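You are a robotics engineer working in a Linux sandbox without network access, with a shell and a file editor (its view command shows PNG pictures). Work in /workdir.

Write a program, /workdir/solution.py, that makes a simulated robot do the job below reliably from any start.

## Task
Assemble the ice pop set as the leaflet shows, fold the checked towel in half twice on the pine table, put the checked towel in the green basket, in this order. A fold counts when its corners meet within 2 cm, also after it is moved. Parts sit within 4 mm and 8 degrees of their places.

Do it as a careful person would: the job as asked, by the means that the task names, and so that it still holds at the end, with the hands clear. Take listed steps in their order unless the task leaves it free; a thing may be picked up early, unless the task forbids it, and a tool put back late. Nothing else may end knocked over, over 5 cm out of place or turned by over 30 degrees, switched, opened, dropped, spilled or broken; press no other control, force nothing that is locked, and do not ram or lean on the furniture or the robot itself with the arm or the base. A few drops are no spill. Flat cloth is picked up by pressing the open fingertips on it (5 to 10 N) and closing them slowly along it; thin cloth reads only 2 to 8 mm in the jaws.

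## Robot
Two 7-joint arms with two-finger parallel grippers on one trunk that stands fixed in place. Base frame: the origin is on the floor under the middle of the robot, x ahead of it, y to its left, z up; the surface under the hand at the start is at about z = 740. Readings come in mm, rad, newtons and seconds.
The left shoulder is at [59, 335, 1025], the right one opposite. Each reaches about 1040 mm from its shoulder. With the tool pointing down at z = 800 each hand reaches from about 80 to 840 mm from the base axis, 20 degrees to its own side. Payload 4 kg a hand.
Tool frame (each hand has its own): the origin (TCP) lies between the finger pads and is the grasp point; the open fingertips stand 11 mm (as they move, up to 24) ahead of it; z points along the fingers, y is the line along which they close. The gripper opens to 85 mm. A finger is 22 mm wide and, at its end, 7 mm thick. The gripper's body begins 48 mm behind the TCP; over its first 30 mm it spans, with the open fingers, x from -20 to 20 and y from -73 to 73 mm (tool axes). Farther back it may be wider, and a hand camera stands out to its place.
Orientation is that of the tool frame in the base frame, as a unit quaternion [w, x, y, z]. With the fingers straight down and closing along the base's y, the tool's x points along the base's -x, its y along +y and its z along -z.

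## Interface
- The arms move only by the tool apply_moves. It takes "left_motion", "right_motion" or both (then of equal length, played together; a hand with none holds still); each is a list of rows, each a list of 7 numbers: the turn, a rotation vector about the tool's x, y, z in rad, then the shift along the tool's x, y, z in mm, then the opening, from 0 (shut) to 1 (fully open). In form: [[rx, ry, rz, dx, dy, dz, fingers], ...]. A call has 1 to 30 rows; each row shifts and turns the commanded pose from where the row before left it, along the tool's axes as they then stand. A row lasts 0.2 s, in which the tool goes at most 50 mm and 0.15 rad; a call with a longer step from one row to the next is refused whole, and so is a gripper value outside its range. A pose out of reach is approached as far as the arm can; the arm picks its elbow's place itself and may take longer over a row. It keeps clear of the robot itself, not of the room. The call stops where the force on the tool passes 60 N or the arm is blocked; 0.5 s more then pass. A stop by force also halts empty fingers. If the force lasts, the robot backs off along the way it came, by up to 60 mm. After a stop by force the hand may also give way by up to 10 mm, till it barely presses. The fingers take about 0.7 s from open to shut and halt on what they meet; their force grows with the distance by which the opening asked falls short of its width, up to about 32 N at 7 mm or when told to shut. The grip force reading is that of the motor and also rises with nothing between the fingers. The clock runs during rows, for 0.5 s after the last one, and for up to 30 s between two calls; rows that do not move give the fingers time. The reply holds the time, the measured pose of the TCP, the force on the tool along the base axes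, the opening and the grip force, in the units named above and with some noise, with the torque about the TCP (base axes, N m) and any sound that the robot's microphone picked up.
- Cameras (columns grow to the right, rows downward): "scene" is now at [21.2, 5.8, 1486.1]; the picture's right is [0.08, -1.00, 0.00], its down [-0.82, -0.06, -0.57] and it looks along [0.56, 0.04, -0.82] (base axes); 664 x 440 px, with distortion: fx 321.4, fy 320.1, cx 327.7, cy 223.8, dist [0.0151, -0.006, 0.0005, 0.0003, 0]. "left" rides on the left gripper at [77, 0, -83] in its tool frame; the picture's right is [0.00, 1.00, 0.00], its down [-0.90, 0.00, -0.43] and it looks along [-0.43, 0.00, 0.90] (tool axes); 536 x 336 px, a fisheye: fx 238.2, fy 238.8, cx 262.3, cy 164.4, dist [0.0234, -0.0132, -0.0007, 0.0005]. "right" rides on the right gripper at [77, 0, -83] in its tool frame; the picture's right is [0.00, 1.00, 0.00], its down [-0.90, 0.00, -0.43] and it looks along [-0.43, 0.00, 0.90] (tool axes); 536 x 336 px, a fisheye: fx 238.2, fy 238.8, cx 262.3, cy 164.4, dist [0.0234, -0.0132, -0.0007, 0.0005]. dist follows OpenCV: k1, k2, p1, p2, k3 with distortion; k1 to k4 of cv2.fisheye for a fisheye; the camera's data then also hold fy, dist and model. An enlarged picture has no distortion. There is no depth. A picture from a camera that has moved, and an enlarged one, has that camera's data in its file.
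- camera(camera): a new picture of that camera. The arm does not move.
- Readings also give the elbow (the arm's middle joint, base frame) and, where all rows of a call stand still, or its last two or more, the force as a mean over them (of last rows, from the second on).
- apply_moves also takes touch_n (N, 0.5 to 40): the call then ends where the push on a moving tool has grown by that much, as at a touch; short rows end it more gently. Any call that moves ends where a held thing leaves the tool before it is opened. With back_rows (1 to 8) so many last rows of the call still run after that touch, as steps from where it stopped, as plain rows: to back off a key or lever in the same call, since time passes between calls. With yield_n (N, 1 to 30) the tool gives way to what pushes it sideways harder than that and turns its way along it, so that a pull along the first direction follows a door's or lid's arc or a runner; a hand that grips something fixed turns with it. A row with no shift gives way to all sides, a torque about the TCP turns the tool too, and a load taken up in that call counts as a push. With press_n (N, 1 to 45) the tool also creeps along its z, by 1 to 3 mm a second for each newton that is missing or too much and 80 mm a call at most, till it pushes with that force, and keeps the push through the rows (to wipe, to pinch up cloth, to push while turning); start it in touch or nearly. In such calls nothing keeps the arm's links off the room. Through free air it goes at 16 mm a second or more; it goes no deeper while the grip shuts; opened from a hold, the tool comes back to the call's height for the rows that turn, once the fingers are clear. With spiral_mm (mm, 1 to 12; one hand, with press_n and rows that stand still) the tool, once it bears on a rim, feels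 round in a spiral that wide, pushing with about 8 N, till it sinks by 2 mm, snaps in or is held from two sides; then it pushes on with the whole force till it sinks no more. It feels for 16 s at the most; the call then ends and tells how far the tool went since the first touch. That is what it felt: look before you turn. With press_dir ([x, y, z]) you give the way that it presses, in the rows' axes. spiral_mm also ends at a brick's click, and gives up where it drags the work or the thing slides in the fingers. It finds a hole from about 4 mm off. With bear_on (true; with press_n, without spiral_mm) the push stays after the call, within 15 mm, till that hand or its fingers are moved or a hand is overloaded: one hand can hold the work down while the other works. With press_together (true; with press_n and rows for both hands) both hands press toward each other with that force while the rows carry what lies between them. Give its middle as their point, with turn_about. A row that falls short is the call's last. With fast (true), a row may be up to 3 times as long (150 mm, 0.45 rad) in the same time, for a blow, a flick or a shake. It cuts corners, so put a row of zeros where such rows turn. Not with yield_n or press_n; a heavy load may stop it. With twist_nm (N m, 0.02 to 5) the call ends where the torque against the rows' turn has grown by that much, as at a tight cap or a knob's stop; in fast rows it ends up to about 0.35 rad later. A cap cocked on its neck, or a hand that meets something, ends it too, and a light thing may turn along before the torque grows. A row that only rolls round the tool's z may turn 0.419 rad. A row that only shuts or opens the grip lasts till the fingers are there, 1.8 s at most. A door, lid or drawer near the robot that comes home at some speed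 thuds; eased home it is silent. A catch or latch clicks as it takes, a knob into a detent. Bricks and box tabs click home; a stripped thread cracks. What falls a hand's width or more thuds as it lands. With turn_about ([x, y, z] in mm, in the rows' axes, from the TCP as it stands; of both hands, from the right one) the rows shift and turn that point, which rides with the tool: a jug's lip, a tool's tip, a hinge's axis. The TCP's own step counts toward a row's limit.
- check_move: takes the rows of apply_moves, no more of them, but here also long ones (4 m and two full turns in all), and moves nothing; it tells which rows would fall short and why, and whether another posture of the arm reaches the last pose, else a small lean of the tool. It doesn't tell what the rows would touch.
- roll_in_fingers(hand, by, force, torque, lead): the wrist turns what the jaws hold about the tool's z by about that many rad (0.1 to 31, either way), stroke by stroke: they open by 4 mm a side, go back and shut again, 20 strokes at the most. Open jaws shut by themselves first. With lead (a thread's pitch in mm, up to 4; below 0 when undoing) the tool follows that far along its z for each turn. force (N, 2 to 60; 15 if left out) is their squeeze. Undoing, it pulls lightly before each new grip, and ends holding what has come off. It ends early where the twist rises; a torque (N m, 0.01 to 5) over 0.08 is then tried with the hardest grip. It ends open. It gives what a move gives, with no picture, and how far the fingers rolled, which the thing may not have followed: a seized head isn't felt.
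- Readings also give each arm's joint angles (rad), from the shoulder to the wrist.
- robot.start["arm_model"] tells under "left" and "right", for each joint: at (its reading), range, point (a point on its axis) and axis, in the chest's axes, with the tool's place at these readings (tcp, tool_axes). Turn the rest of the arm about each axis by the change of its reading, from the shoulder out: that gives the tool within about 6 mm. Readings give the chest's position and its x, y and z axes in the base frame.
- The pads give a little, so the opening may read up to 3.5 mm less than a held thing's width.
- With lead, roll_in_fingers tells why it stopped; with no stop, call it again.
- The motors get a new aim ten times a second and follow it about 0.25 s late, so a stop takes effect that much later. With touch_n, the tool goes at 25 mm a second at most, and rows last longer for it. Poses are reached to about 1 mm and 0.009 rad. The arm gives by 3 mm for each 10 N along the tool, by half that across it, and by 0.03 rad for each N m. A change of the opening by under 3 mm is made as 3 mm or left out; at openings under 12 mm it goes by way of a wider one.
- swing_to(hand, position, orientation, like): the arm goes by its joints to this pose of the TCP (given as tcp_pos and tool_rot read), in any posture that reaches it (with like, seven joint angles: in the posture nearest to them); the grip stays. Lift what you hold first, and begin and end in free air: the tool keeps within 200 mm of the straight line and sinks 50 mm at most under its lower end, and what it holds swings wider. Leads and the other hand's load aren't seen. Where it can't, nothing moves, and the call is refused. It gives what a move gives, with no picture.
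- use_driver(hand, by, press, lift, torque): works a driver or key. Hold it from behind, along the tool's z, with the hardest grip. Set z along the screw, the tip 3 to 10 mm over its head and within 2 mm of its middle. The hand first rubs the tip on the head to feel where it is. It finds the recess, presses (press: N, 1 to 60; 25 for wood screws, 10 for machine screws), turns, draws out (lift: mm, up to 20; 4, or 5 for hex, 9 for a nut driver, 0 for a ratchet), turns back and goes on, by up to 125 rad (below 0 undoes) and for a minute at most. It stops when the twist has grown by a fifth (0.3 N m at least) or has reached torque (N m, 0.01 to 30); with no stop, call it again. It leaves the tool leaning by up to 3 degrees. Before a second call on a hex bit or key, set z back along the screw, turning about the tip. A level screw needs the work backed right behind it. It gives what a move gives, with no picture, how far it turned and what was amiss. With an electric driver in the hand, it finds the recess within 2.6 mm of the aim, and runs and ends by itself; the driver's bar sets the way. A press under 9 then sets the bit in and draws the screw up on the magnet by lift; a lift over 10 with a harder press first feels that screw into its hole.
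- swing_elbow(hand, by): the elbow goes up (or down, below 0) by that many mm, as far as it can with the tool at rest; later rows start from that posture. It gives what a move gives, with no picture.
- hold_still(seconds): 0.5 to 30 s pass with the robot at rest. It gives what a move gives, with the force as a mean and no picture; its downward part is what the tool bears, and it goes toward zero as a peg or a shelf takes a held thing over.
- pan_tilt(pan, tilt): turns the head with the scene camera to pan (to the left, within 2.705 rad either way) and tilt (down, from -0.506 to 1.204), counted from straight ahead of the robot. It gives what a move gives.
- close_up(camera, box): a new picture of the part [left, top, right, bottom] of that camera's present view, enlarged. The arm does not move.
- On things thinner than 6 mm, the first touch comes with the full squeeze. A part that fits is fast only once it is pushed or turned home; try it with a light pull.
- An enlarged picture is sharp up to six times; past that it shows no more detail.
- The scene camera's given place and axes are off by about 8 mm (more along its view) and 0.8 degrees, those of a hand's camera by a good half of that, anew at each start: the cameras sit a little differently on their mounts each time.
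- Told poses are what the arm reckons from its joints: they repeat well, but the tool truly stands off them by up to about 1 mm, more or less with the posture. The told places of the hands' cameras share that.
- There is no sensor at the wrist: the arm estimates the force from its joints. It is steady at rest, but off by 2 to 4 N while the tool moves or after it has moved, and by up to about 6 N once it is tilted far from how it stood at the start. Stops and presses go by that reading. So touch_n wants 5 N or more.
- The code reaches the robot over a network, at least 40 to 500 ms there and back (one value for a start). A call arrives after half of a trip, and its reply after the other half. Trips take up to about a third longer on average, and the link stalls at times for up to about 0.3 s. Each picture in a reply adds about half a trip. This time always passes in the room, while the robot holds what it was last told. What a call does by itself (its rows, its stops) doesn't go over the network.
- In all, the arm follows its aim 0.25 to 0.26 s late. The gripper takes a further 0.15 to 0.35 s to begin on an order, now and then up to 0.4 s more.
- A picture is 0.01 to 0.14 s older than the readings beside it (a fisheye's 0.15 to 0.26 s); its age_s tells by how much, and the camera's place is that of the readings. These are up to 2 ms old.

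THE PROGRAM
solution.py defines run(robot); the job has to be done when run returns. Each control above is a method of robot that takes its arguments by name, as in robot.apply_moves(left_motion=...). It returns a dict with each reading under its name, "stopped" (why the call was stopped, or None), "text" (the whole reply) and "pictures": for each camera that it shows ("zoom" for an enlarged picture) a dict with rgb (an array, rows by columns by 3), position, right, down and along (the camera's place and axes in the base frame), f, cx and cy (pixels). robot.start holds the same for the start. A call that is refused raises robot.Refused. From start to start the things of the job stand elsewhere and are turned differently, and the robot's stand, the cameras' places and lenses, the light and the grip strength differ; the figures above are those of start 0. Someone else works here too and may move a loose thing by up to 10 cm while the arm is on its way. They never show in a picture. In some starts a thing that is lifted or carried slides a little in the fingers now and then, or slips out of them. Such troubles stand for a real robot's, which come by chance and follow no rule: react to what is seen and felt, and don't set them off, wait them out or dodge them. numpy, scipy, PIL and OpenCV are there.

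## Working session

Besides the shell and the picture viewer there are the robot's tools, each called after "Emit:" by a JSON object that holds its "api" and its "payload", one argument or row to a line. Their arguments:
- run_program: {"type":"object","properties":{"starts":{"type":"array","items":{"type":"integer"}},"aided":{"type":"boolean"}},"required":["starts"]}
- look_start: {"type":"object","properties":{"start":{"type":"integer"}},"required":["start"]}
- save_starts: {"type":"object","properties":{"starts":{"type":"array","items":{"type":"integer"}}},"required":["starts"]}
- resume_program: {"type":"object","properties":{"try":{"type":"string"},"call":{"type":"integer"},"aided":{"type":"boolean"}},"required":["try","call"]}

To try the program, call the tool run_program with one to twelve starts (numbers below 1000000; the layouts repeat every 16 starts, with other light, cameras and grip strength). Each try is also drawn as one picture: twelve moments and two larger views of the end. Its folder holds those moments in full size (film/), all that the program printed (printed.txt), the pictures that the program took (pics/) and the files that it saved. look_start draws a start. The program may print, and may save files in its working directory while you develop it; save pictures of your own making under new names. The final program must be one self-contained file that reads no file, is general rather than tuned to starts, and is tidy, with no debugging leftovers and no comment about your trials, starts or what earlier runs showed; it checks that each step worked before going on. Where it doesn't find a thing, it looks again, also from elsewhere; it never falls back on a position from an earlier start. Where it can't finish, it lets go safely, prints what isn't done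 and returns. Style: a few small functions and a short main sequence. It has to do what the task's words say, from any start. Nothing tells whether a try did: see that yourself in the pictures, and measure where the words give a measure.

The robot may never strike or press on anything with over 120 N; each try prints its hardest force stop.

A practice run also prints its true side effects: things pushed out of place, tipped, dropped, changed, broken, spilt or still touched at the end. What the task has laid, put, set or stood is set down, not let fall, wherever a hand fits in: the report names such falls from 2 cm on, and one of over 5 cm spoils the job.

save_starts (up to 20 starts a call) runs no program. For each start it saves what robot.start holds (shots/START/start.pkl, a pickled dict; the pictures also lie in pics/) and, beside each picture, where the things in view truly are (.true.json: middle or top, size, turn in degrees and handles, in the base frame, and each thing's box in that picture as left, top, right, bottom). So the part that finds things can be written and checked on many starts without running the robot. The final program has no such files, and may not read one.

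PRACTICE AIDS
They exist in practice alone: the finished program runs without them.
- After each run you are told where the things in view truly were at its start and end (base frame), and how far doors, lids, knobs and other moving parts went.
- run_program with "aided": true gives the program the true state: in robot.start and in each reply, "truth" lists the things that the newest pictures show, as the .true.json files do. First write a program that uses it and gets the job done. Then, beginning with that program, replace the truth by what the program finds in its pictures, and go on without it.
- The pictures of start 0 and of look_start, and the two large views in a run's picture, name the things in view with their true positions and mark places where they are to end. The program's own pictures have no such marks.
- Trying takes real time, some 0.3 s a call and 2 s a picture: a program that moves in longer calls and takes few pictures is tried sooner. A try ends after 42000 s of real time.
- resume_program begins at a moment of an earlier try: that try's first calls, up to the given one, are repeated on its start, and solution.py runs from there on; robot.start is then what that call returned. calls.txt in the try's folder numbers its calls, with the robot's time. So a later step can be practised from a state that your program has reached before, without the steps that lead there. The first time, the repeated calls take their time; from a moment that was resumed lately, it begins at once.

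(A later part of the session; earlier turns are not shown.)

Emit:
{"api": "run_program", "payload": {
  "starts": [82,84,83,95,85,88,90,91,92,93,86,87],
  "aided": true
}}

```text
start 82: the program ran to its end; ended at 259 s after 139 calls; force stops 0; side effects: none; picture: runs/017_start82/film.png
truly, at the start (base frame, mm): ice pop rack middle [406.0, 126.0, 765.0], turned -92.0 degrees; ice pop mold middle [750.0, 244.0, 780.0], turned 81.0 degrees; red pop stick middle [552.0, 25.0, 784.0], turned -162.0 degrees; ice pop mold middle [781.0, 120.0, 780.0], turned -37.0 degrees; orange pop stick middle [730.0, 179.0, 784.0], turned 86.0 degrees; ice pop mold middle [572.0, 168.0, 790.0], turned -124.0 degrees; green pop stick middle [605.0, 90.0, 769.0], turned -130.0 degrees; ice pop mold middle [719.0, -17.0, 780.0], turned -30.0 degrees; purple pop stick middle [592.0, 237.0, 769.0], turned 82.0 degrees; small yellow funnel middle [501.0, 329.0, 766.0], turned -177.0 degrees; checked towel middle [524.0, -266.0, 741.0], its own corners [[373.0, -18.0, 741.0], [367.0, -508.0, 744.0], [674.0, -517.0, 741.0], [688.0, -24.0, 741.0]], 99% lying open; pine table top [760.0, 355.0, 740.0], turned 90.0 degrees; towel basket top [948.0, -230.0, 744.0], turned -115.0 degrees; drying board middle [600.0, 170.0, 771.0], turned -90.0 degrees; red clothespin middle [410.0, 395.0, 748.0], turned -84.0 degrees; green clothespin middle [470.0, 395.0, 748.0], turned -95.0 degrees
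truly, at the end (base frame, mm): ice pop rack middle [406.0, 126.0, 765.0], turned -92.0 degrees; ice pop mold middle [750.0, 244.0, 780.0], turned 81.0 degrees; red pop stick middle [552.0, 25.0, 784.0], turned -162.0 degrees; ice pop mold middle [781.0, 120.0, 780.0], turned -37.0 degrees; orange pop stick middle [730.0, 179.0, 784.0], turned 86.0 degrees; ice pop mold middle [572.0, 168.0, 790.0], turned -124.0 degrees; green pop stick middle [605.0, 90.0, 769.0], turned -130.0 degrees; ice pop mold middle [719.0, -17.0, 780.0], turned -30.0 degrees; purple pop stick middle [592.0, 237.0, 769.0], turned 82.0 degrees; small yellow funnel middle [501.0, 329.0, 766.0], turned -177.0 degrees; checked towel middle [957.0, -226.0, 748.0], its own corners [[837.0, -302.0, 745.0], [837.0, -293.0, 753.0], [872.0, -323.0, 748.0], [837.0, -294.0, 747.0]], 26% lying open; pine table top [760.0, 355.0, 740.0], turned 90.0 degrees; towel basket top [948.0, -230.0, 744.0], turned -115.0 degrees; red clothespin middle [410.0, 395.0, 748.0], turned -84.0 degrees; green clothespin middle [470.0, 395.0, 748.0], turned -95.0 degrees; white clothespin middle [530.0, 395.0, 748.0], turned -87.0 degrees

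start 84: the program ran to its end; ended at 124 s after 68 calls; force stops 0; side effects: none; picture: runs/017_start84/film.png
truly, at the start (base frame, mm): ice pop rack middle [359.0, 257.0, 765.0], turned -74.0 degrees; ice pop mold middle [476.0, 132.0, 790.0], turned 108.0 degrees; red pop stick middle [622.0, 189.0, 798.0], turned -90.0 degrees; ice pop mold middle [545.0, 140.0, 790.0], turned -105.0 degrees; orange pop stick middle [622.0, 313.0, 798.0], turned -90.0 degrees; ice pop mold middle [459.0, 251.0, 790.0], turned 4.0 degrees; green pop stick middle [684.0, 250.0, 784.0], turned -167.0 degrees; ice pop mold middle [651.0, 34.0, 780.0], turned -34.0 degrees; purple pop stick middle [694.0, 158.0, 784.0], turned 6.0 degrees; small yellow funnel middle [489.0, 313.0, 776.0], turned -21.0 degrees; checked towel middle [489.0, -232.0, 741.0], its own corners [[343.0, 19.0, 741.0], [327.0, -471.0, 744.0], [634.0, -486.0, 741.0], [657.0, 7.0, 741.0]], 97% lying open; pine table top [710.0, 405.0, 740.0], turned 90.0 degrees; towel basket top [849.0, -189.0, 744.0], turned -69.0 degrees; drying board middle [550.0, 220.0, 771.0], turned -90.0 degrees; white clothespin middle [480.0, 445.0, 748.0], turned -87.0 degrees; green clothespin middle [420.0, 445.0, 748.0], turned -95.0 degrees
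truly, at the end (base frame, mm): ice pop rack middle [359.0, 257.0, 765.0], turned -74.0 degrees; ice pop mold middle [476.0, 132.0, 790.0], turned 108.0 degrees; red pop stick middle [622.0, 189.0, 798.0], turned -90.0 degrees; ice pop mold middle [545.0, 140.0, 790.0], turned -105.0 degrees; orange pop stick middle [622.0, 313.0, 798.0], turned -90.0 degrees; ice pop mold middle [459.0, 251.0, 790.0], turned 4.0 degrees; green pop stick middle [684.0, 250.0, 784.0], turned -167.0 degrees; ice pop mold middle [651.0, 34.0, 780.0], turned -34.0 degrees; purple pop stick middle [694.0, 158.0, 784.0], turned 6.0 degrees; small yellow funnel middle [489.0, 313.0, 776.0], turned -21.0 degrees; checked towel middle [491.0, -193.0, 747.0], its own corners [[498.0, 7.0, 743.0], [357.0, -417.0, 745.0], [593.0, -432.0, 741.0], [497.0, 21.0, 741.0]], 55% lying open; pine table top [710.0, 405.0, 740.0], turned 90.0 degrees; towel basket top [849.0, -189.0, 744.0], turned -69.0 degrees; red clothespin middle [360.0, 445.0, 748.0], turned -84.0 degrees; green clothespin middle [420.0, 445.0, 748.0], turned -95.0 degrees; white clothespin middle [480.0, 445.0, 748.0], turned -87.0 degrees
Looking again: the hands were stopped (stopped in row 6 (right hand): the held thing left the tool; the commanded pose is now the measured one)
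EXC

start 83: the program ran to its end; ended at 218 s after 139 calls; force stops 0; side effects: none; picture: runs/017_start83/film.png
truly, at the start (base frame, mm): ice pop rack middle [264.0, 204.0, 765.0], turned -91.0 degrees; ice pop mold middle [610.0, 233.0, 780.0], turned -69.0 degrees; red pop stick middle [386.0, 233.0, 769.0], turned -73.0 degrees; ice pop mold middle [460.0, 287.0, 790.0], turned 135.0 degrees; orange pop stick middle [584.0, 325.0, 784.0], turned 105.0 degrees; ice pop mold middle [378.0, 27.0, 780.0], turned 172.0 degrees; green pop stick middle [498.0, 216.0, 769.0], turned -83.0 degrees; ice pop mold middle [356.0, 365.0, 780.0], turned 13.0 degrees; purple pop stick middle [578.0, 137.0, 784.0], turned 82.0 degrees; small yellow funnel middle [371.0, 303.0, 776.0], turned -7.0 degrees; checked towel middle [376.0, -237.0, 741.0], its own corners [[225.0, 11.0, 741.0], [219.0, -479.0, 744.0], [526.0, -488.0, 741.0], [540.0, 5.0, 741.0]], 98% lying open; pine table top [610.0, 405.0, 740.0], turned 90.0 degrees; towel basket top [719.0, -198.0, 744.0], turned -92.0 degrees; drying board middle [450.0, 220.0, 771.0], turned -90.0 degrees; blue tub middle [505.0, 445.0, 762.0], turned -90.0 degrees; ice pop leaflet middle [784.0, 251.0, 873.0], turned -88.0 degrees
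truly, at the end (base frame, mm): ice pop rack middle [264.0, 204.0, 765.0], turned -91.0 degrees; ice pop mold middle [610.0, 233.0, 780.0], turned -69.0 degrees; red pop stick middle [386.0, 233.0, 769.0], turned -73.0 degrees; ice pop mold middle [460.0, 287.0, 790.0], turned 135.0 degrees; orange pop stick middle [584.0, 325.0, 784.0], turned 105.0 degrees; ice pop mold middle [378.0, 27.0, 780.0], turned 172.0 degrees; green pop stick middle [498.0, 216.0, 769.0], turned -83.0 degrees; ice pop mold middle [356.0, 365.0, 780.0], turned 13.0 degrees; purple pop stick middle [578.0, 137.0, 784.0], turned 82.0 degrees; small yellow funnel middle [371.0, 303.0, 776.0], turned -7.0 degrees; checked towel middle [723.0, -189.0, 747.0], its own corners [[650.0, -311.0, 745.0], [647.0, -302.0, 749.0], [660.0, -316.0, 748.0], [647.0, -305.0, 746.0]], 26% lying open; pine table top [610.0, 405.0, 740.0], turned 90.0 degrees; towel basket top [719.0, -198.0, 744.0], turned -92.0 degrees; white clothespin middle [380.0, 445.0, 748.0], turned -87.0 degrees; green clothespin middle [320.0, 445.0, 748.0], turned -95.0 degrees; blue tub middle [505.0, 445.0, 762.0], turned -90.0 degrees

start 95: the program ran to its end; ended at 225 s after 139 calls; force stops 0; side effects: none; picture: runs/017_start95/film.png
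truly, at the start (base frame, mm): ice pop rack middle [414.0, 252.0, 765.0], turned -112.0 degrees; ice pop mold middle [690.0, 59.0, 780.0], turned 100.0 degrees; red pop stick middle [538.0, 172.0, 769.0], turned 100.0 degrees; ice pop mold middle [745.0, 178.0, 780.0], turned -146.0 degrees; orange pop stick middle [656.0, 140.0, 769.0], turned 176.0 degrees; ice pop mold middle [599.0, 159.0, 790.0], turned -134.0 degrees; green pop stick middle [586.0, 84.0, 784.0], turned -149.0 degrees; ice pop mold middle [467.0, 67.0, 780.0], turned -4.0 degrees; purple pop stick middle [736.0, 350.0, 784.0], turned 109.0 degrees; small yellow funnel middle [540.0, 291.0, 776.0], turned -47.0 degrees; checked towel middle [511.0, -223.0, 741.0], its own corners [[355.0, 22.0, 741.0], [359.0, -468.0, 744.0], [666.0, -470.0, 741.0], [669.0, 23.0, 741.0]], 96% lying open; pine table top [760.0, 405.0, 740.0], turned 90.0 degrees; towel basket top [930.0, -151.0, 744.0], turned -67.0 degrees; drying board middle [600.0, 220.0, 771.0], turned -90.0 degrees; white clothespin middle [530.0, 445.0, 748.0], turned -87.0 degrees; green clothespin middle [470.0, 445.0, 748.0], turned -95.0 degrees
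truly, at the end (base frame, mm): ice pop rack middle [414.0, 252.0, 765.0], turned -112.0 degrees; ice pop mold middle [690.0, 59.0, 780.0], turned 100.0 degrees; red pop stick middle [538.0, 172.0, 769.0], turned 100.0 degrees; ice pop mold middle [745.0, 178.0, 780.0], turned -146.0 degrees; orange pop stick middle [656.0, 140.0, 769.0], turned 176.0 degrees; ice pop mold middle [599.0, 159.0, 790.0], turned -134.0 degrees; green pop stick middle [586.0, 84.0, 784.0], turned -149.0 degrees; ice pop mold middle [467.0, 67.0, 780.0], turned -4.0 degrees; purple pop stick middle [736.0, 350.0, 784.0], turned 109.0 degrees; small yellow funnel middle [540.0, 291.0, 776.0], turned -47.0 degrees; checked towel middle [934.0, -151.0, 748.0], its own corners [[917.0, -293.0, 745.0], [909.0, -281.0, 754.0], [929.0, -290.0, 748.0], [912.0, -290.0, 746.0]], 27% lying open; pine table top [760.0, 405.0, 740.0], turned 90.0 degrees; towel basket top [930.0, -151.0, 744.0], turned -67.0 degrees; red clothespin middle [410.0, 445.0, 748.0], turned -84.0 degrees; green clothespin middle [470.0, 445.0, 748.0], turned -95.0 degrees; white clothespin middle [530.0, 445.0, 748.0], turned -87.0 degrees

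start 85: the program ran to its end; ended at 199 s after 138 calls; force stops 0; side effects: none; picture: runs/017_start85/film.png
truly, at the start (base frame, mm): ice pop rack middle [314.0, 304.0, 765.0], turned -96.0 degrees; ice pop mold middle [686.0, 149.0, 780.0], turned 141.0 degrees; red pop stick middle [547.0, 361.0, 769.0], turned -20.0 degrees; ice pop mold middle [677.0, 417.0, 780.0], turned 156.0 degrees; orange pop stick middle [432.0, 294.0, 769.0], turned -25.0 degrees; ice pop mold middle [446.0, 413.0, 780.0], turned -53.0 degrees; green pop stick middle [400.0, 118.0, 784.0], turned -79.0 degrees; ice pop mold middle [670.0, 266.0, 780.0], turned -139.0 degrees; purple pop stick middle [477.0, 220.0, 769.0], turned 120.0 degrees; small yellow funnel middle [473.0, 130.0, 771.0], turned 45.0 degrees; checked towel middle [426.0, -206.0, 741.0], its own corners [[262.0, 34.0, 741.0], [282.0, -455.0, 744.0], [589.0, -449.0, 741.0], [577.0, 44.0, 741.0]], 98% lying open; pine table top [660.0, 455.0, 740.0], turned 90.0 degrees; towel basket top [766.0, -121.0, 744.0], turned -94.0 degrees; drying board middle [500.0, 270.0, 771.0], turned -90.0 degrees; white clothespin middle [430.0, 495.0, 748.0], turned -87.0 degrees; blue tub middle [555.0, 495.0, 762.0], turned -90.0 degrees
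truly, at the end (base frame, mm): ice pop rack middle [314.0, 304.0, 765.0], turned -96.0 degrees; ice pop mold middle [686.0, 149.0, 780.0], turned 141.0 degrees; red pop stick middle [547.0, 361.0, 769.0], turned -20.0 degrees; ice pop mold middle [677.0, 417.0, 780.0], turned 156.0 degrees; orange pop stick middle [432.0, 294.0, 769.0], turned -25.0 degrees; ice pop mold middle [446.0, 413.0, 780.0], turned -53.0 degrees; green pop stick middle [400.0, 118.0, 784.0], turned -79.0 degrees; ice pop mold middle [670.0, 266.0, 780.0], turned -139.0 degrees; purple pop stick middle [477.0, 220.0, 769.0], turned 120.0 degrees; small yellow funnel middle [473.0, 130.0, 771.0], turned 45.0 degrees; checked towel middle [768.0, -116.0, 748.0], its own corners [[688.0, -233.0, 745.0], [694.0, -229.0, 754.0], [699.0, -236.0, 747.0], [688.0, -232.0, 747.0]], 26% lying open; pine table top [660.0, 455.0, 740.0], turned 90.0 degrees; towel basket top [765.0, -122.0, 744.0], turned -94.0 degrees; green clothespin middle [370.0, 495.0, 748.0], turned -95.0 degrees; white clothespin middle [430.0, 495.0, 748.0], turned -87.0 degrees; red clothespin middle [310.0, 495.0, 748.0], turned -84.0 degrees

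start 88: the program ran to its end; ended at 225 s after 136 calls; force stops 0; side effects: none; picture: runs/017_start88/film.png
truly, at the start (base frame, mm): ice pop rack middle [378.0, 357.0, 765.0], turned -85.0 degrees; ice pop mold middle [556.0, 310.0, 790.0], turned -139.0 degrees; red pop stick middle [602.0, 394.0, 769.0], turned -108.0 degrees; ice pop mold middle [476.0, 444.0, 790.0], turned -90.0 degrees; orange pop stick middle [628.0, 479.0, 769.0], turned -131.0 degrees; ice pop mold middle [616.0, 107.0, 757.0], turned -171.0 degrees; green pop stick middle [690.0, 337.0, 784.0], turned 155.0 degrees; ice pop mold middle [602.0, 210.0, 756.0], turned 180.0 degrees; purple pop stick middle [515.0, 216.0, 784.0], turned -177.0 degrees; small yellow funnel middle [481.0, 367.0, 776.0], turned 29.0 degrees; checked towel middle [478.0, -110.0, 741.0], its own corners [[332.0, 141.0, 741.0], [316.0, -349.0, 744.0], [623.0, -363.0, 741.0], [646.0, 129.0, 741.0]], 97% lying open; pine table top [710.0, 555.0, 740.0], turned 90.0 degrees; towel basket top [809.0, -70.0, 744.0], turned -84.0 degrees; blue tub middle [605.0, 595.0, 762.0], turned -90.0 degrees; white clothespin middle [480.0, 595.0, 748.0], turned -87.0 degrees; drying board middle [550.0, 370.0, 771.0], turned -90.0 degrees
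truly, at the end (base frame, mm): ice pop rack middle [378.0, 357.0, 765.0], turned -85.0 degrees; ice pop mold middle [556.0, 310.0, 790.0], turned -139.0 degrees; red pop stick middle [602.0, 394.0, 769.0], turned -108.0 degrees; ice pop mold middle [476.0, 444.0, 790.0], turned -90.0 degrees; orange pop stick middle [628.0, 479.0, 769.0], turned -131.0 degrees; ice pop mold middle [723.0, 135.0, 756.0], turned -167.0 degrees; green pop stick middle [690.0, 337.0, 784.0], turned 155.0 degrees; ice pop mold middle [602.0, 210.0, 756.0], turned 180.0 degrees; purple pop stick middle [515.0, 216.0, 784.0], turned -177.0 degrees; small yellow funnel middle [481.0, 367.0, 776.0], turned 29.0 degrees; checked towel middle [811.0, -64.0, 749.0], its own corners [[754.0, -196.0, 745.0], [751.0, -185.0, 753.0], [760.0, -195.0, 748.0], [758.0, -191.0, 747.0]], 26% lying open; pine table top [710.0, 555.0, 740.0], turned 90.0 degrees; towel basket top [809.0, -70.0, 744.0], turned -84.0 degrees; red clothespin middle [360.0, 595.0, 748.0], turned -84.0 degrees; green clothespin middle [420.0, 595.0, 748.0], turned -95.0 degrees; white clothespin middle [480.0, 595.0, 748.0], turned -87.0 degrees

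start 90: the program ran to its end; ended at 283 s after 157 calls; force stops 0; side effects: none; picture: runs/017_start90/film.png
truly, at the start (base frame, mm): ice pop rack middle [363.0, 212.0, 765.0], turned -85.0 degrees; ice pop mold middle [482.0, 318.0, 790.0], turned -55.0 degrees; red pop stick middle [651.0, 99.0, 784.0], turned -171.0 degrees; ice pop mold middle [613.0, 37.0, 780.0], turned -177.0 degrees; orange pop stick middle [668.0, 353.0, 784.0], turned 172.0 degrees; ice pop mold middle [531.0, 65.0, 780.0], turned 122.0 degrees; green pop stick middle [461.0, 90.0, 784.0], turned -20.0 degrees; ice pop mold middle [473.0, 259.0, 790.0], turned -159.0 degrees; purple pop stick middle [687.0, 185.0, 784.0], turned 173.0 degrees; small yellow funnel middle [572.0, 160.0, 776.0], turned 64.0 degrees; checked towel middle [475.0, -230.0, 741.0], its own corners [[341.0, 28.0, 741.0], [302.0, -461.0, 745.0], [608.0, -490.0, 741.0], [655.0, 1.0, 741.0]], 98% lying open; pine table top [710.0, 405.0, 740.0], turned 90.0 degrees; towel basket top [804.0, -199.0, 744.0], turned -85.0 degrees; drying board middle [550.0, 220.0, 771.0], turned -90.0 degrees; white clothespin middle [480.0, 445.0, 748.0], turned -87.0 degrees; green clothespin middle [420.0, 445.0, 748.0], turned -95.0 degrees
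truly, at the end (base frame, mm): ice pop rack middle [363.0, 212.0, 765.0], turned -85.0 degrees; ice pop mold middle [482.0, 318.0, 790.0], turned -55.0 degrees; red pop stick middle [651.0, 99.0, 784.0], turned -171.0 degrees; ice pop mold middle [613.0, 37.0, 780.0], turned -177.0 degrees; orange pop stick middle [668.0, 353.0, 784.0], turned 172.0 degrees; ice pop mold middle [531.0, 65.0, 780.0], turned 122.0 degrees; green pop stick middle [461.0, 90.0, 784.0], turned -20.0 degrees; ice pop mold middle [473.0, 259.0, 790.0], turned -159.0 degrees; purple pop stick middle [687.0, 185.0, 784.0], turned 173.0 degrees; small yellow funnel middle [572.0, 160.0, 776.0], turned 64.0 degrees; checked towel middle [807.0, -193.0, 748.0], its own corners [[744.0, -324.0, 745.0], [742.0, -310.0, 754.0], [745.0, -322.0, 747.0], [756.0, -321.0, 747.0]], 26% lying open; pine table top [710.0, 405.0, 740.0], turned 90.0 degrees; towel basket top [804.0, -199.0, 744.0], turned -85.0 degrees; red clothespin middle [360.0, 445.0, 748.0], turned -84.0 degrees; green clothespin middle [420.0, 445.0, 748.0], turned -95.0 degrees; white clothespin middle [480.0, 445.0, 748.0], turned -87.0 degrees
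Looking again: the towel hung over the edge

start 91: the program ran to its end; ended at 218 s after 137 calls; force stops 0; side effects: none; picture: runs/017_start91/film.png
truly, at the start (base frame, mm): ice pop rack middle [276.0, 319.0, 765.0], turned -93.0 degrees; ice pop mold middle [463.0, 409.0, 790.0], turned -123.0 degrees; red pop stick middle [587.0, 152.0, 784.0], turned 134.0 degrees; ice pop mold middle [386.0, 354.0, 790.0], turned 23.0 degrees; orange pop stick middle [389.0, 417.0, 769.0], turned 170.0 degrees; ice pop mold middle [602.0, 317.0, 780.0], turned -52.0 degrees; green pop stick middle [547.0, 243.0, 759.0], turned 85.0 degrees; ice pop mold middle [466.0, 174.0, 780.0], turned -126.0 degrees; purple pop stick middle [565.0, 393.0, 784.0], turned -128.0 degrees; small yellow funnel middle [382.0, 258.0, 776.0], turned -90.0 degrees; checked towel middle [381.0, -118.0, 741.0], its own corners [[220.0, 124.0, 741.0], [234.0, -366.0, 745.0], [541.0, -363.0, 741.0], [534.0, 131.0, 741.0]], 98% lying open; pine table top [610.0, 505.0, 740.0], turned 90.0 degrees; towel basket top [709.0, -132.0, 744.0], turned -81.0 degrees; blue tub middle [505.0, 545.0, 762.0], turned -90.0 degrees; white clothespin middle [380.0, 545.0, 748.0], turned -87.0 degrees; drying board middle [450.0, 320.0, 771.0], turned -90.0 degrees
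truly, at the end (base frame, mm): ice pop rack middle [276.0, 319.0, 765.0], turned -93.0 degrees; ice pop mold middle [463.0, 409.0, 790.0], turned -123.0 degrees; red pop stick middle [587.0, 152.0, 784.0], turned 134.0 degrees; ice pop mold middle [386.0, 354.0, 790.0], turned 23.0 degrees; orange pop stick middle [389.0, 417.0, 769.0], turned 170.0 degrees; ice pop mold middle [602.0, 317.0, 780.0], turned -52.0 degrees; green pop stick middle [547.0, 243.0, 759.0], turned 85.0 degrees; ice pop mold middle [466.0, 174.0, 780.0], turned -126.0 degrees; purple pop stick middle [565.0, 393.0, 784.0], turned -128.0 degrees; small yellow funnel middle [382.0, 258.0, 776.0], turned -90.0 degrees; checked towel middle [713.0, -128.0, 748.0], its own corners [[659.0, -257.0, 745.0], [656.0, -253.0, 755.0], [662.0, -257.0, 747.0], [663.0, -259.0, 746.0]], 26% lying open; pine table top [610.0, 505.0, 740.0], turned 90.0 degrees; towel basket top [709.0, -132.0, 744.0], turned -81.0 degrees; white clothespin middle [380.0, 545.0, 748.0], turned -87.0 degrees; green clothespin middle [320.0, 545.0, 748.0], turned -95.0 degrees; blue tub middle [505.0, 545.0, 762.0], turned -90.0 degrees

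start 92: the program ran to its end; ended at 246 s after 136 calls; force stops 0; side effects: none; picture: runs/017_start92/film.png
truly, at the start (base frame, mm): ice pop rack middle [306.0, 298.0, 765.0], turned -88.0 degrees; ice pop mold middle [421.0, 338.0, 790.0], turned 21.0 degrees; red pop stick middle [572.0, 289.0, 798.0], turned -90.0 degrees; ice pop mold middle [489.0, 431.0, 790.0], turned 101.0 degrees; orange pop stick middle [498.0, 290.0, 769.0], turned -154.0 degrees; ice pop mold middle [550.0, 207.0, 790.0], turned -163.0 degrees; green pop stick middle [634.0, 385.0, 784.0], turned -127.0 degrees; ice pop mold middle [366.0, 400.0, 773.0], turned -75.0 degrees; purple pop stick middle [628.0, 254.0, 784.0], turned -78.0 degrees; small yellow funnel middle [396.0, 208.0, 772.0], turned 78.0 degrees; checked towel middle [421.0, -100.0, 741.0], its own corners [[259.0, 141.0, 741.0], [275.0, -349.0, 744.0], [582.0, -344.0, 741.0], [573.0, 149.0, 741.0]], 98% lying open; pine table top [660.0, 505.0, 740.0], turned 90.0 degrees; towel basket top [847.0, -78.0, 744.0], turned -114.0 degrees; blue tub middle [555.0, 545.0, 762.0], turned -90.0 degrees; drying board middle [500.0, 320.0, 771.0], turned -90.0 degrees; white clothespin middle [430.0, 545.0, 748.0], turned -87.0 degrees
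truly, at the end (base frame, mm): ice pop rack middle [306.0, 298.0, 765.0], turned -88.0 degrees; ice pop mold middle [421.0, 338.0, 790.0], turned 21.0 degrees; red pop stick middle [572.0, 289.0, 798.0], turned -90.0 degrees; ice pop mold middle [489.0, 431.0, 790.0], turned 101.0 degrees; orange pop stick middle [498.0, 290.0, 769.0], turned -154.0 degrees; ice pop mold middle [550.0, 207.0, 790.0], turned -163.0 degrees; green pop stick middle [634.0, 385.0, 784.0], turned -127.0 degrees; ice pop mold middle [366.0, 400.0, 773.0], turned -75.0 degrees; purple pop stick middle [628.0, 254.0, 784.0], turned -78.0 degrees; small yellow funnel middle [396.0, 208.0, 772.0], turned 78.0 degrees; checked towel middle [853.0, -69.0, 747.0], its own corners [[737.0, -149.0, 745.0], [737.0, -141.0, 754.0], [738.0, -152.0, 747.0], [738.0, -147.0, 747.0]], 26% lying open; pine table top [660.0, 505.0, 740.0], turned 90.0 degrees; towel basket top [847.0, -78.0, 744.0], turned -114.0 degrees; green clothespin middle [370.0, 545.0, 748.0], turned -95.0 degrees; white clothespin middle [430.0, 545.0, 748.0], turned -87.0 degrees; red clothespin middle [310.0, 545.0, 748.0], turned -84.0 degrees

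start 93: the program ran to its end; ended at 124 s after 78 calls; force stops 0; side effects: pop mold is still touched; picture: runs/017_start93/film.png
truly, at the start (base frame, mm): ice pop rack middle [319.0, 228.0, 765.0], turned 97.0 degrees; ice pop mold middle [636.0, 154.0, 780.0], turned -162.0 degrees; red pop stick middle [470.0, 138.0, 784.0], turned 71.0 degrees; ice pop mold middle [434.0, 212.0, 790.0], turned 114.0 degrees; orange pop stick middle [641.0, 259.0, 784.0], turned -93.0 degrees; ice pop mold middle [567.0, 417.0, 781.0], turned -3.0 degrees; green pop stick middle [418.0, 389.0, 759.0], turned 161.0 degrees; ice pop mold middle [415.0, 76.0, 757.0], turned 88.0 degrees; purple pop stick middle [612.0, 322.0, 784.0], turned 63.0 degrees; small yellow funnel middle [414.0, 286.0, 776.0], turned -45.0 degrees; checked towel middle [425.0, -176.0, 741.0], its own corners [[252.0, 57.0, 741.0], [291.0, -431.0, 744.0], [597.0, -412.0, 741.0], [566.0, 80.0, 741.0]], 98% lying open; pine table top [660.0, 455.0, 740.0], turned 90.0 degrees; towel basket top [801.0, -102.0, 744.0], turned -80.0 degrees; blue tub middle [555.0, 495.0, 762.0], turned -90.0 degrees; white clothespin middle [430.0, 495.0, 748.0], turned -87.0 degrees; drying board middle [489.0, 265.0, 771.0], turned -91.0 degrees
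truly, at the end (base frame, mm): ice pop rack middle [319.0, 228.0, 765.0], turned 97.0 degrees; ice pop mold middle [636.0, 154.0, 780.0], turned -162.0 degrees; red pop stick middle [470.0, 138.0, 784.0], turned 71.0 degrees; ice pop mold middle [434.0, 212.0, 790.0], turned 114.0 degrees; orange pop stick middle [641.0, 259.0, 784.0], turned -93.0 degrees; ice pop mold middle [567.0, 417.0, 781.0], turned -3.0 degrees; green pop stick middle [418.0, 389.0, 759.0], turned 161.0 degrees; ice pop mold middle [379.0, 591.0, 1071.0], turned 111.0 degrees; purple pop stick middle [612.0, 322.0, 784.0], turned 63.0 degrees; small yellow funnel middle [414.0, 286.0, 776.0], turned -45.0 degrees; checked towel middle [436.0, -260.0, 746.0], its own corners [[278.0, -53.0, 741.0], [384.0, -472.0, 743.0], [420.0, -473.0, 741.0], [560.0, -97.0, 741.0]], 52% lying open; pine table top [660.0, 455.0, 740.0], turned 90.0 degrees; towel basket top [801.0, -102.0, 744.0], turned -80.0 degrees; green clothespin middle [370.0, 495.0, 748.0], turned -95.0 degrees; white clothespin middle [430.0, 495.0, 748.0], turned -87.0 degrees; red clothespin middle [310.0, 495.0, 748.0], turned -84.0 degrees
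Looking again: the towel hung over the edge
EXC

start 86: the program ran to its end; ended at 214 s after 137 calls; force stops 0; side effects: none; picture: runs/017_start86/film.png
truly, at the start (base frame, mm): ice pop rack middle [307.0, 282.0, 765.0], turned -89.0 degrees; ice pop mold middle [660.0, 431.0, 780.0], turned 47.0 degrees; red pop stick middle [400.0, 205.0, 784.0], turned 105.0 degrees; ice pop mold middle [637.0, 369.0, 780.0], turned 91.0 degrees; orange pop stick middle [541.0, 379.0, 769.0], turned -38.0 degrees; ice pop mold middle [423.0, 451.0, 790.0], turned 40.0 degrees; green pop stick middle [640.0, 244.0, 784.0], turned 37.0 degrees; ice pop mold middle [505.0, 160.0, 780.0], turned -37.0 degrees; purple pop stick middle [534.0, 296.0, 769.0], turned 155.0 degrees; small yellow funnel middle [441.0, 347.0, 776.0], turned 0.0 degrees; checked towel middle [437.0, -145.0, 741.0], its own corners [[284.0, 102.0, 741.0], [281.0, -388.0, 744.0], [588.0, -395.0, 741.0], [599.0, 98.0, 741.0]], 98% lying open; pine table top [660.0, 505.0, 740.0], turned 90.0 degrees; towel basket top [767.0, -122.0, 744.0], turned -98.0 degrees; drying board middle [498.0, 332.0, 771.0], turned -90.0 degrees; white clothespin middle [430.0, 545.0, 748.0], turned -87.0 degrees; green clothespin middle [370.0, 545.0, 748.0], turned -95.0 degrees
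truly, at the end (base frame, mm): ice pop rack middle [307.0, 282.0, 765.0], turned -89.0 degrees; ice pop mold middle [660.0, 431.0, 780.0], turned 47.0 degrees; red pop stick middle [400.0, 205.0, 784.0], turned 105.0 degrees; ice pop mold middle [637.0, 369.0, 780.0], turned 91.0 degrees; orange pop stick middle [541.0, 379.0, 769.0], turned -38.0 degrees; ice pop mold middle [423.0, 451.0, 790.0], turned 40.0 degrees; green pop stick middle [640.0, 244.0, 784.0], turned 37.0 degrees; ice pop mold middle [505.0, 160.0, 780.0], turned -37.0 degrees; purple pop stick middle [534.0, 296.0, 769.0], turned 155.0 degrees; small yellow funnel middle [441.0, 347.0, 776.0], turned 0.0 degrees; checked towel middle [773.0, -116.0, 747.0], its own corners [[683.0, -224.0, 745.0], [678.0, -215.0, 752.0], [681.0, -225.0, 746.0], [681.0, -218.0, 746.0]], 27% lying open; pine table top [660.0, 505.0, 740.0], turned 90.0 degrees; towel basket top [767.0, -122.0, 744.0], turned -98.0 degrees; green clothespin middle [370.0, 545.0, 748.0], turned -95.0 degrees; white clothespin middle [430.0, 545.0, 748.0], turned -87.0 degrees; red clothespin middle [310.0, 545.0, 748.0], turned -84.0 degrees

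start 87: the program ran to its end; ended at 201 s after 136 calls; force stops 0; side effects: none; picture: runs/017_start87/film.png
truly, at the start (base frame, mm): ice pop rack middle [326.0, 301.0, 765.0], turned -89.0 degrees; ice pop mold middle [448.0, 324.0, 790.0], turned 123.0 degrees; red pop stick middle [516.0, 288.0, 769.0], turned 1.0 degrees; ice pop mold middle [714.0, 410.0, 780.0], turned 112.0 degrees; orange pop stick middle [376.0, 406.0, 763.0], turned -118.0 degrees; ice pop mold middle [594.0, 150.0, 780.0], turned 157.0 degrees; green pop stick middle [543.0, 382.0, 769.0], turned -25.0 degrees; ice pop mold middle [423.0, 149.0, 780.0], turned -29.0 degrees; purple pop stick middle [636.0, 234.0, 784.0], turned -21.0 degrees; small yellow funnel middle [439.0, 231.0, 776.0], turned 69.0 degrees; checked towel middle [434.0, -133.0, 741.0], its own corners [[278.0, 112.0, 741.0], [282.0, -378.0, 744.0], [589.0, -381.0, 741.0], [593.0, 112.0, 741.0]], 98% lying open; pine table top [660.0, 505.0, 740.0], turned 90.0 degrees; towel basket top [817.0, -65.0, 744.0], turned -107.0 degrees; drying board middle [500.0, 320.0, 771.0], turned -90.0 degrees; white clothespin middle [430.0, 545.0, 748.0], turned -87.0 degrees; blue tub middle [555.0, 545.0, 762.0], turned -90.0 degrees
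truly, at the end (base frame, mm): ice pop rack middle [326.0, 301.0, 765.0], turned -89.0 degrees; ice pop mold middle [448.0, 324.0, 790.0], turned 123.0 degrees; red pop stick middle [516.0, 288.0, 769.0], turned 1.0 degrees; ice pop mold middle [714.0, 410.0, 780.0], turned 112.0 degrees; orange pop stick middle [376.0, 406.0, 763.0], turned -118.0 degrees; ice pop mold middle [594.0, 150.0, 780.0], turned 157.0 degrees; green pop stick middle [543.0, 382.0, 769.0], turned -25.0 degrees; ice pop mold middle [423.0, 149.0, 780.0], turned -29.0 degrees; purple pop stick middle [636.0, 234.0, 784.0], turned -21.0 degrees; small yellow funnel middle [439.0, 231.0, 776.0], turned 69.0 degrees; checked towel middle [821.0, -56.0, 748.0], its own corners [[716.0, -143.0, 745.0], [711.0, -141.0, 753.0], [714.0, -154.0, 746.0], [714.0, -139.0, 746.0]], 27% lying open; pine table top [660.0, 505.0, 740.0], turned 90.0 degrees; towel basket top [817.0, -65.0, 744.0], turned -107.0 degrees; green clothespin middle [370.0, 545.0, 748.0], turned -95.0 degrees; white clothespin middle [430.0, 545.0, 748.0], turned -87.0 degrees; red clothespin middle [310.0, 545.0, 748.0], turned -84.0 degrees
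```

```bash
cd /workdir && ls && ls src dev runs && wc -l src/*.py && cat mk.sh
```

```text
__pycache__
dev
last.sh
mk.sh
mont.py
o.sh
pics
runs
shots
solution.py
src
start0
tagpics.py
truth.py
dev:
base.py
c1.py
c2.py
c3.py
cloth.py
data.py
e1.py
e2.py
e3.py
e4.py
e5.py
e6.py
exp_base.py
hooks.py
kin.py
last_assembly_build.py
rel.py
s1.py
s2.py
show.py
t_all.sh
t_cal.py
t_crop.py
t_find.py
t_lay.py
t_obs.py
t_plan.py
t_prof.py
t_seed.py
t_seed2.py
t_stock.py
t_towel.py
tags.py
v1.py

runs:
002_start1
003_start1
004_start1
004_start6
004_start7
004_start9
005_start1
005_start6
005_start7
006_start11
006_start15
006_start2
006_start6
007_start6
008_start1
008_start10
008_start11
008_start15
008_start2
008_start3
008_start4
008_start5
008_start6
008_start9
009_start0
009_start7
010_start16
010_start17
010_start18
010_start20
010_start21
010_start23
010_start24
010_start25
010_start27
010_start28
010_start29
010_start30
011_start32
011_start35
011_start36
011_start39
011_start41
011_start45
012_start33
012_start34
012_start37
012_start38
012_start40
012_start42
012_start43
012_start44
012_start46
012_start47
012_start51
012_start61
013_start0
013_start1
013_start10
013_start11
013_start15
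013_start2
013_start3
013_start4
013_start5
013_start6
013_start7
013_start9
014_start0
014_start1
014_start10
014_start11
014_start15
014_start2
014_start3
014_start4
014_start5
014_start6
014_start7
014_start9
015_start0
015_start1
015_start10
015_start11
015_start15
015_start2
015_start3
015_start4
015_start5
015_start6
015_start7
015_start9
016_start64
016_start65
016_start66
016_start68
016_start69
016_start72
016_start74
016_start75
016_start76
016_start77
016_start78
016_start79
017_start82
017_start83
017_start84
017_start85
017_start86
017_start87
017_start88
017_start90
017_start91
017_start92
017_start93
017_start95

src:
a_base.py
b_kin.py
c_rig.py
d_calib.py
e_shapes.py
f_find.py
g_plan.py
h_assemble.py
i_towel.py
j_fold.py
   72 src/a_base.py
   62 src/b_kin.py
  184 src/c_rig.py
  100 src/d_calib.py
  170 src/e_shapes.py
  183 src/f_find.py
  184 src/g_plan.py
  221 src/h_assemble.py
  118 src/i_towel.py
  267 src/j_fold.py
 1561 total
#!/bin/bash
# mk.sh EXPERIMENT : src/*.py + dev hooks + experiment (defines job(robot))
cd /workdir; cat src/[a-y]_*.py dev/hooks.py "$@" > solution.py; python3 -m py_compile solution.py; date
```

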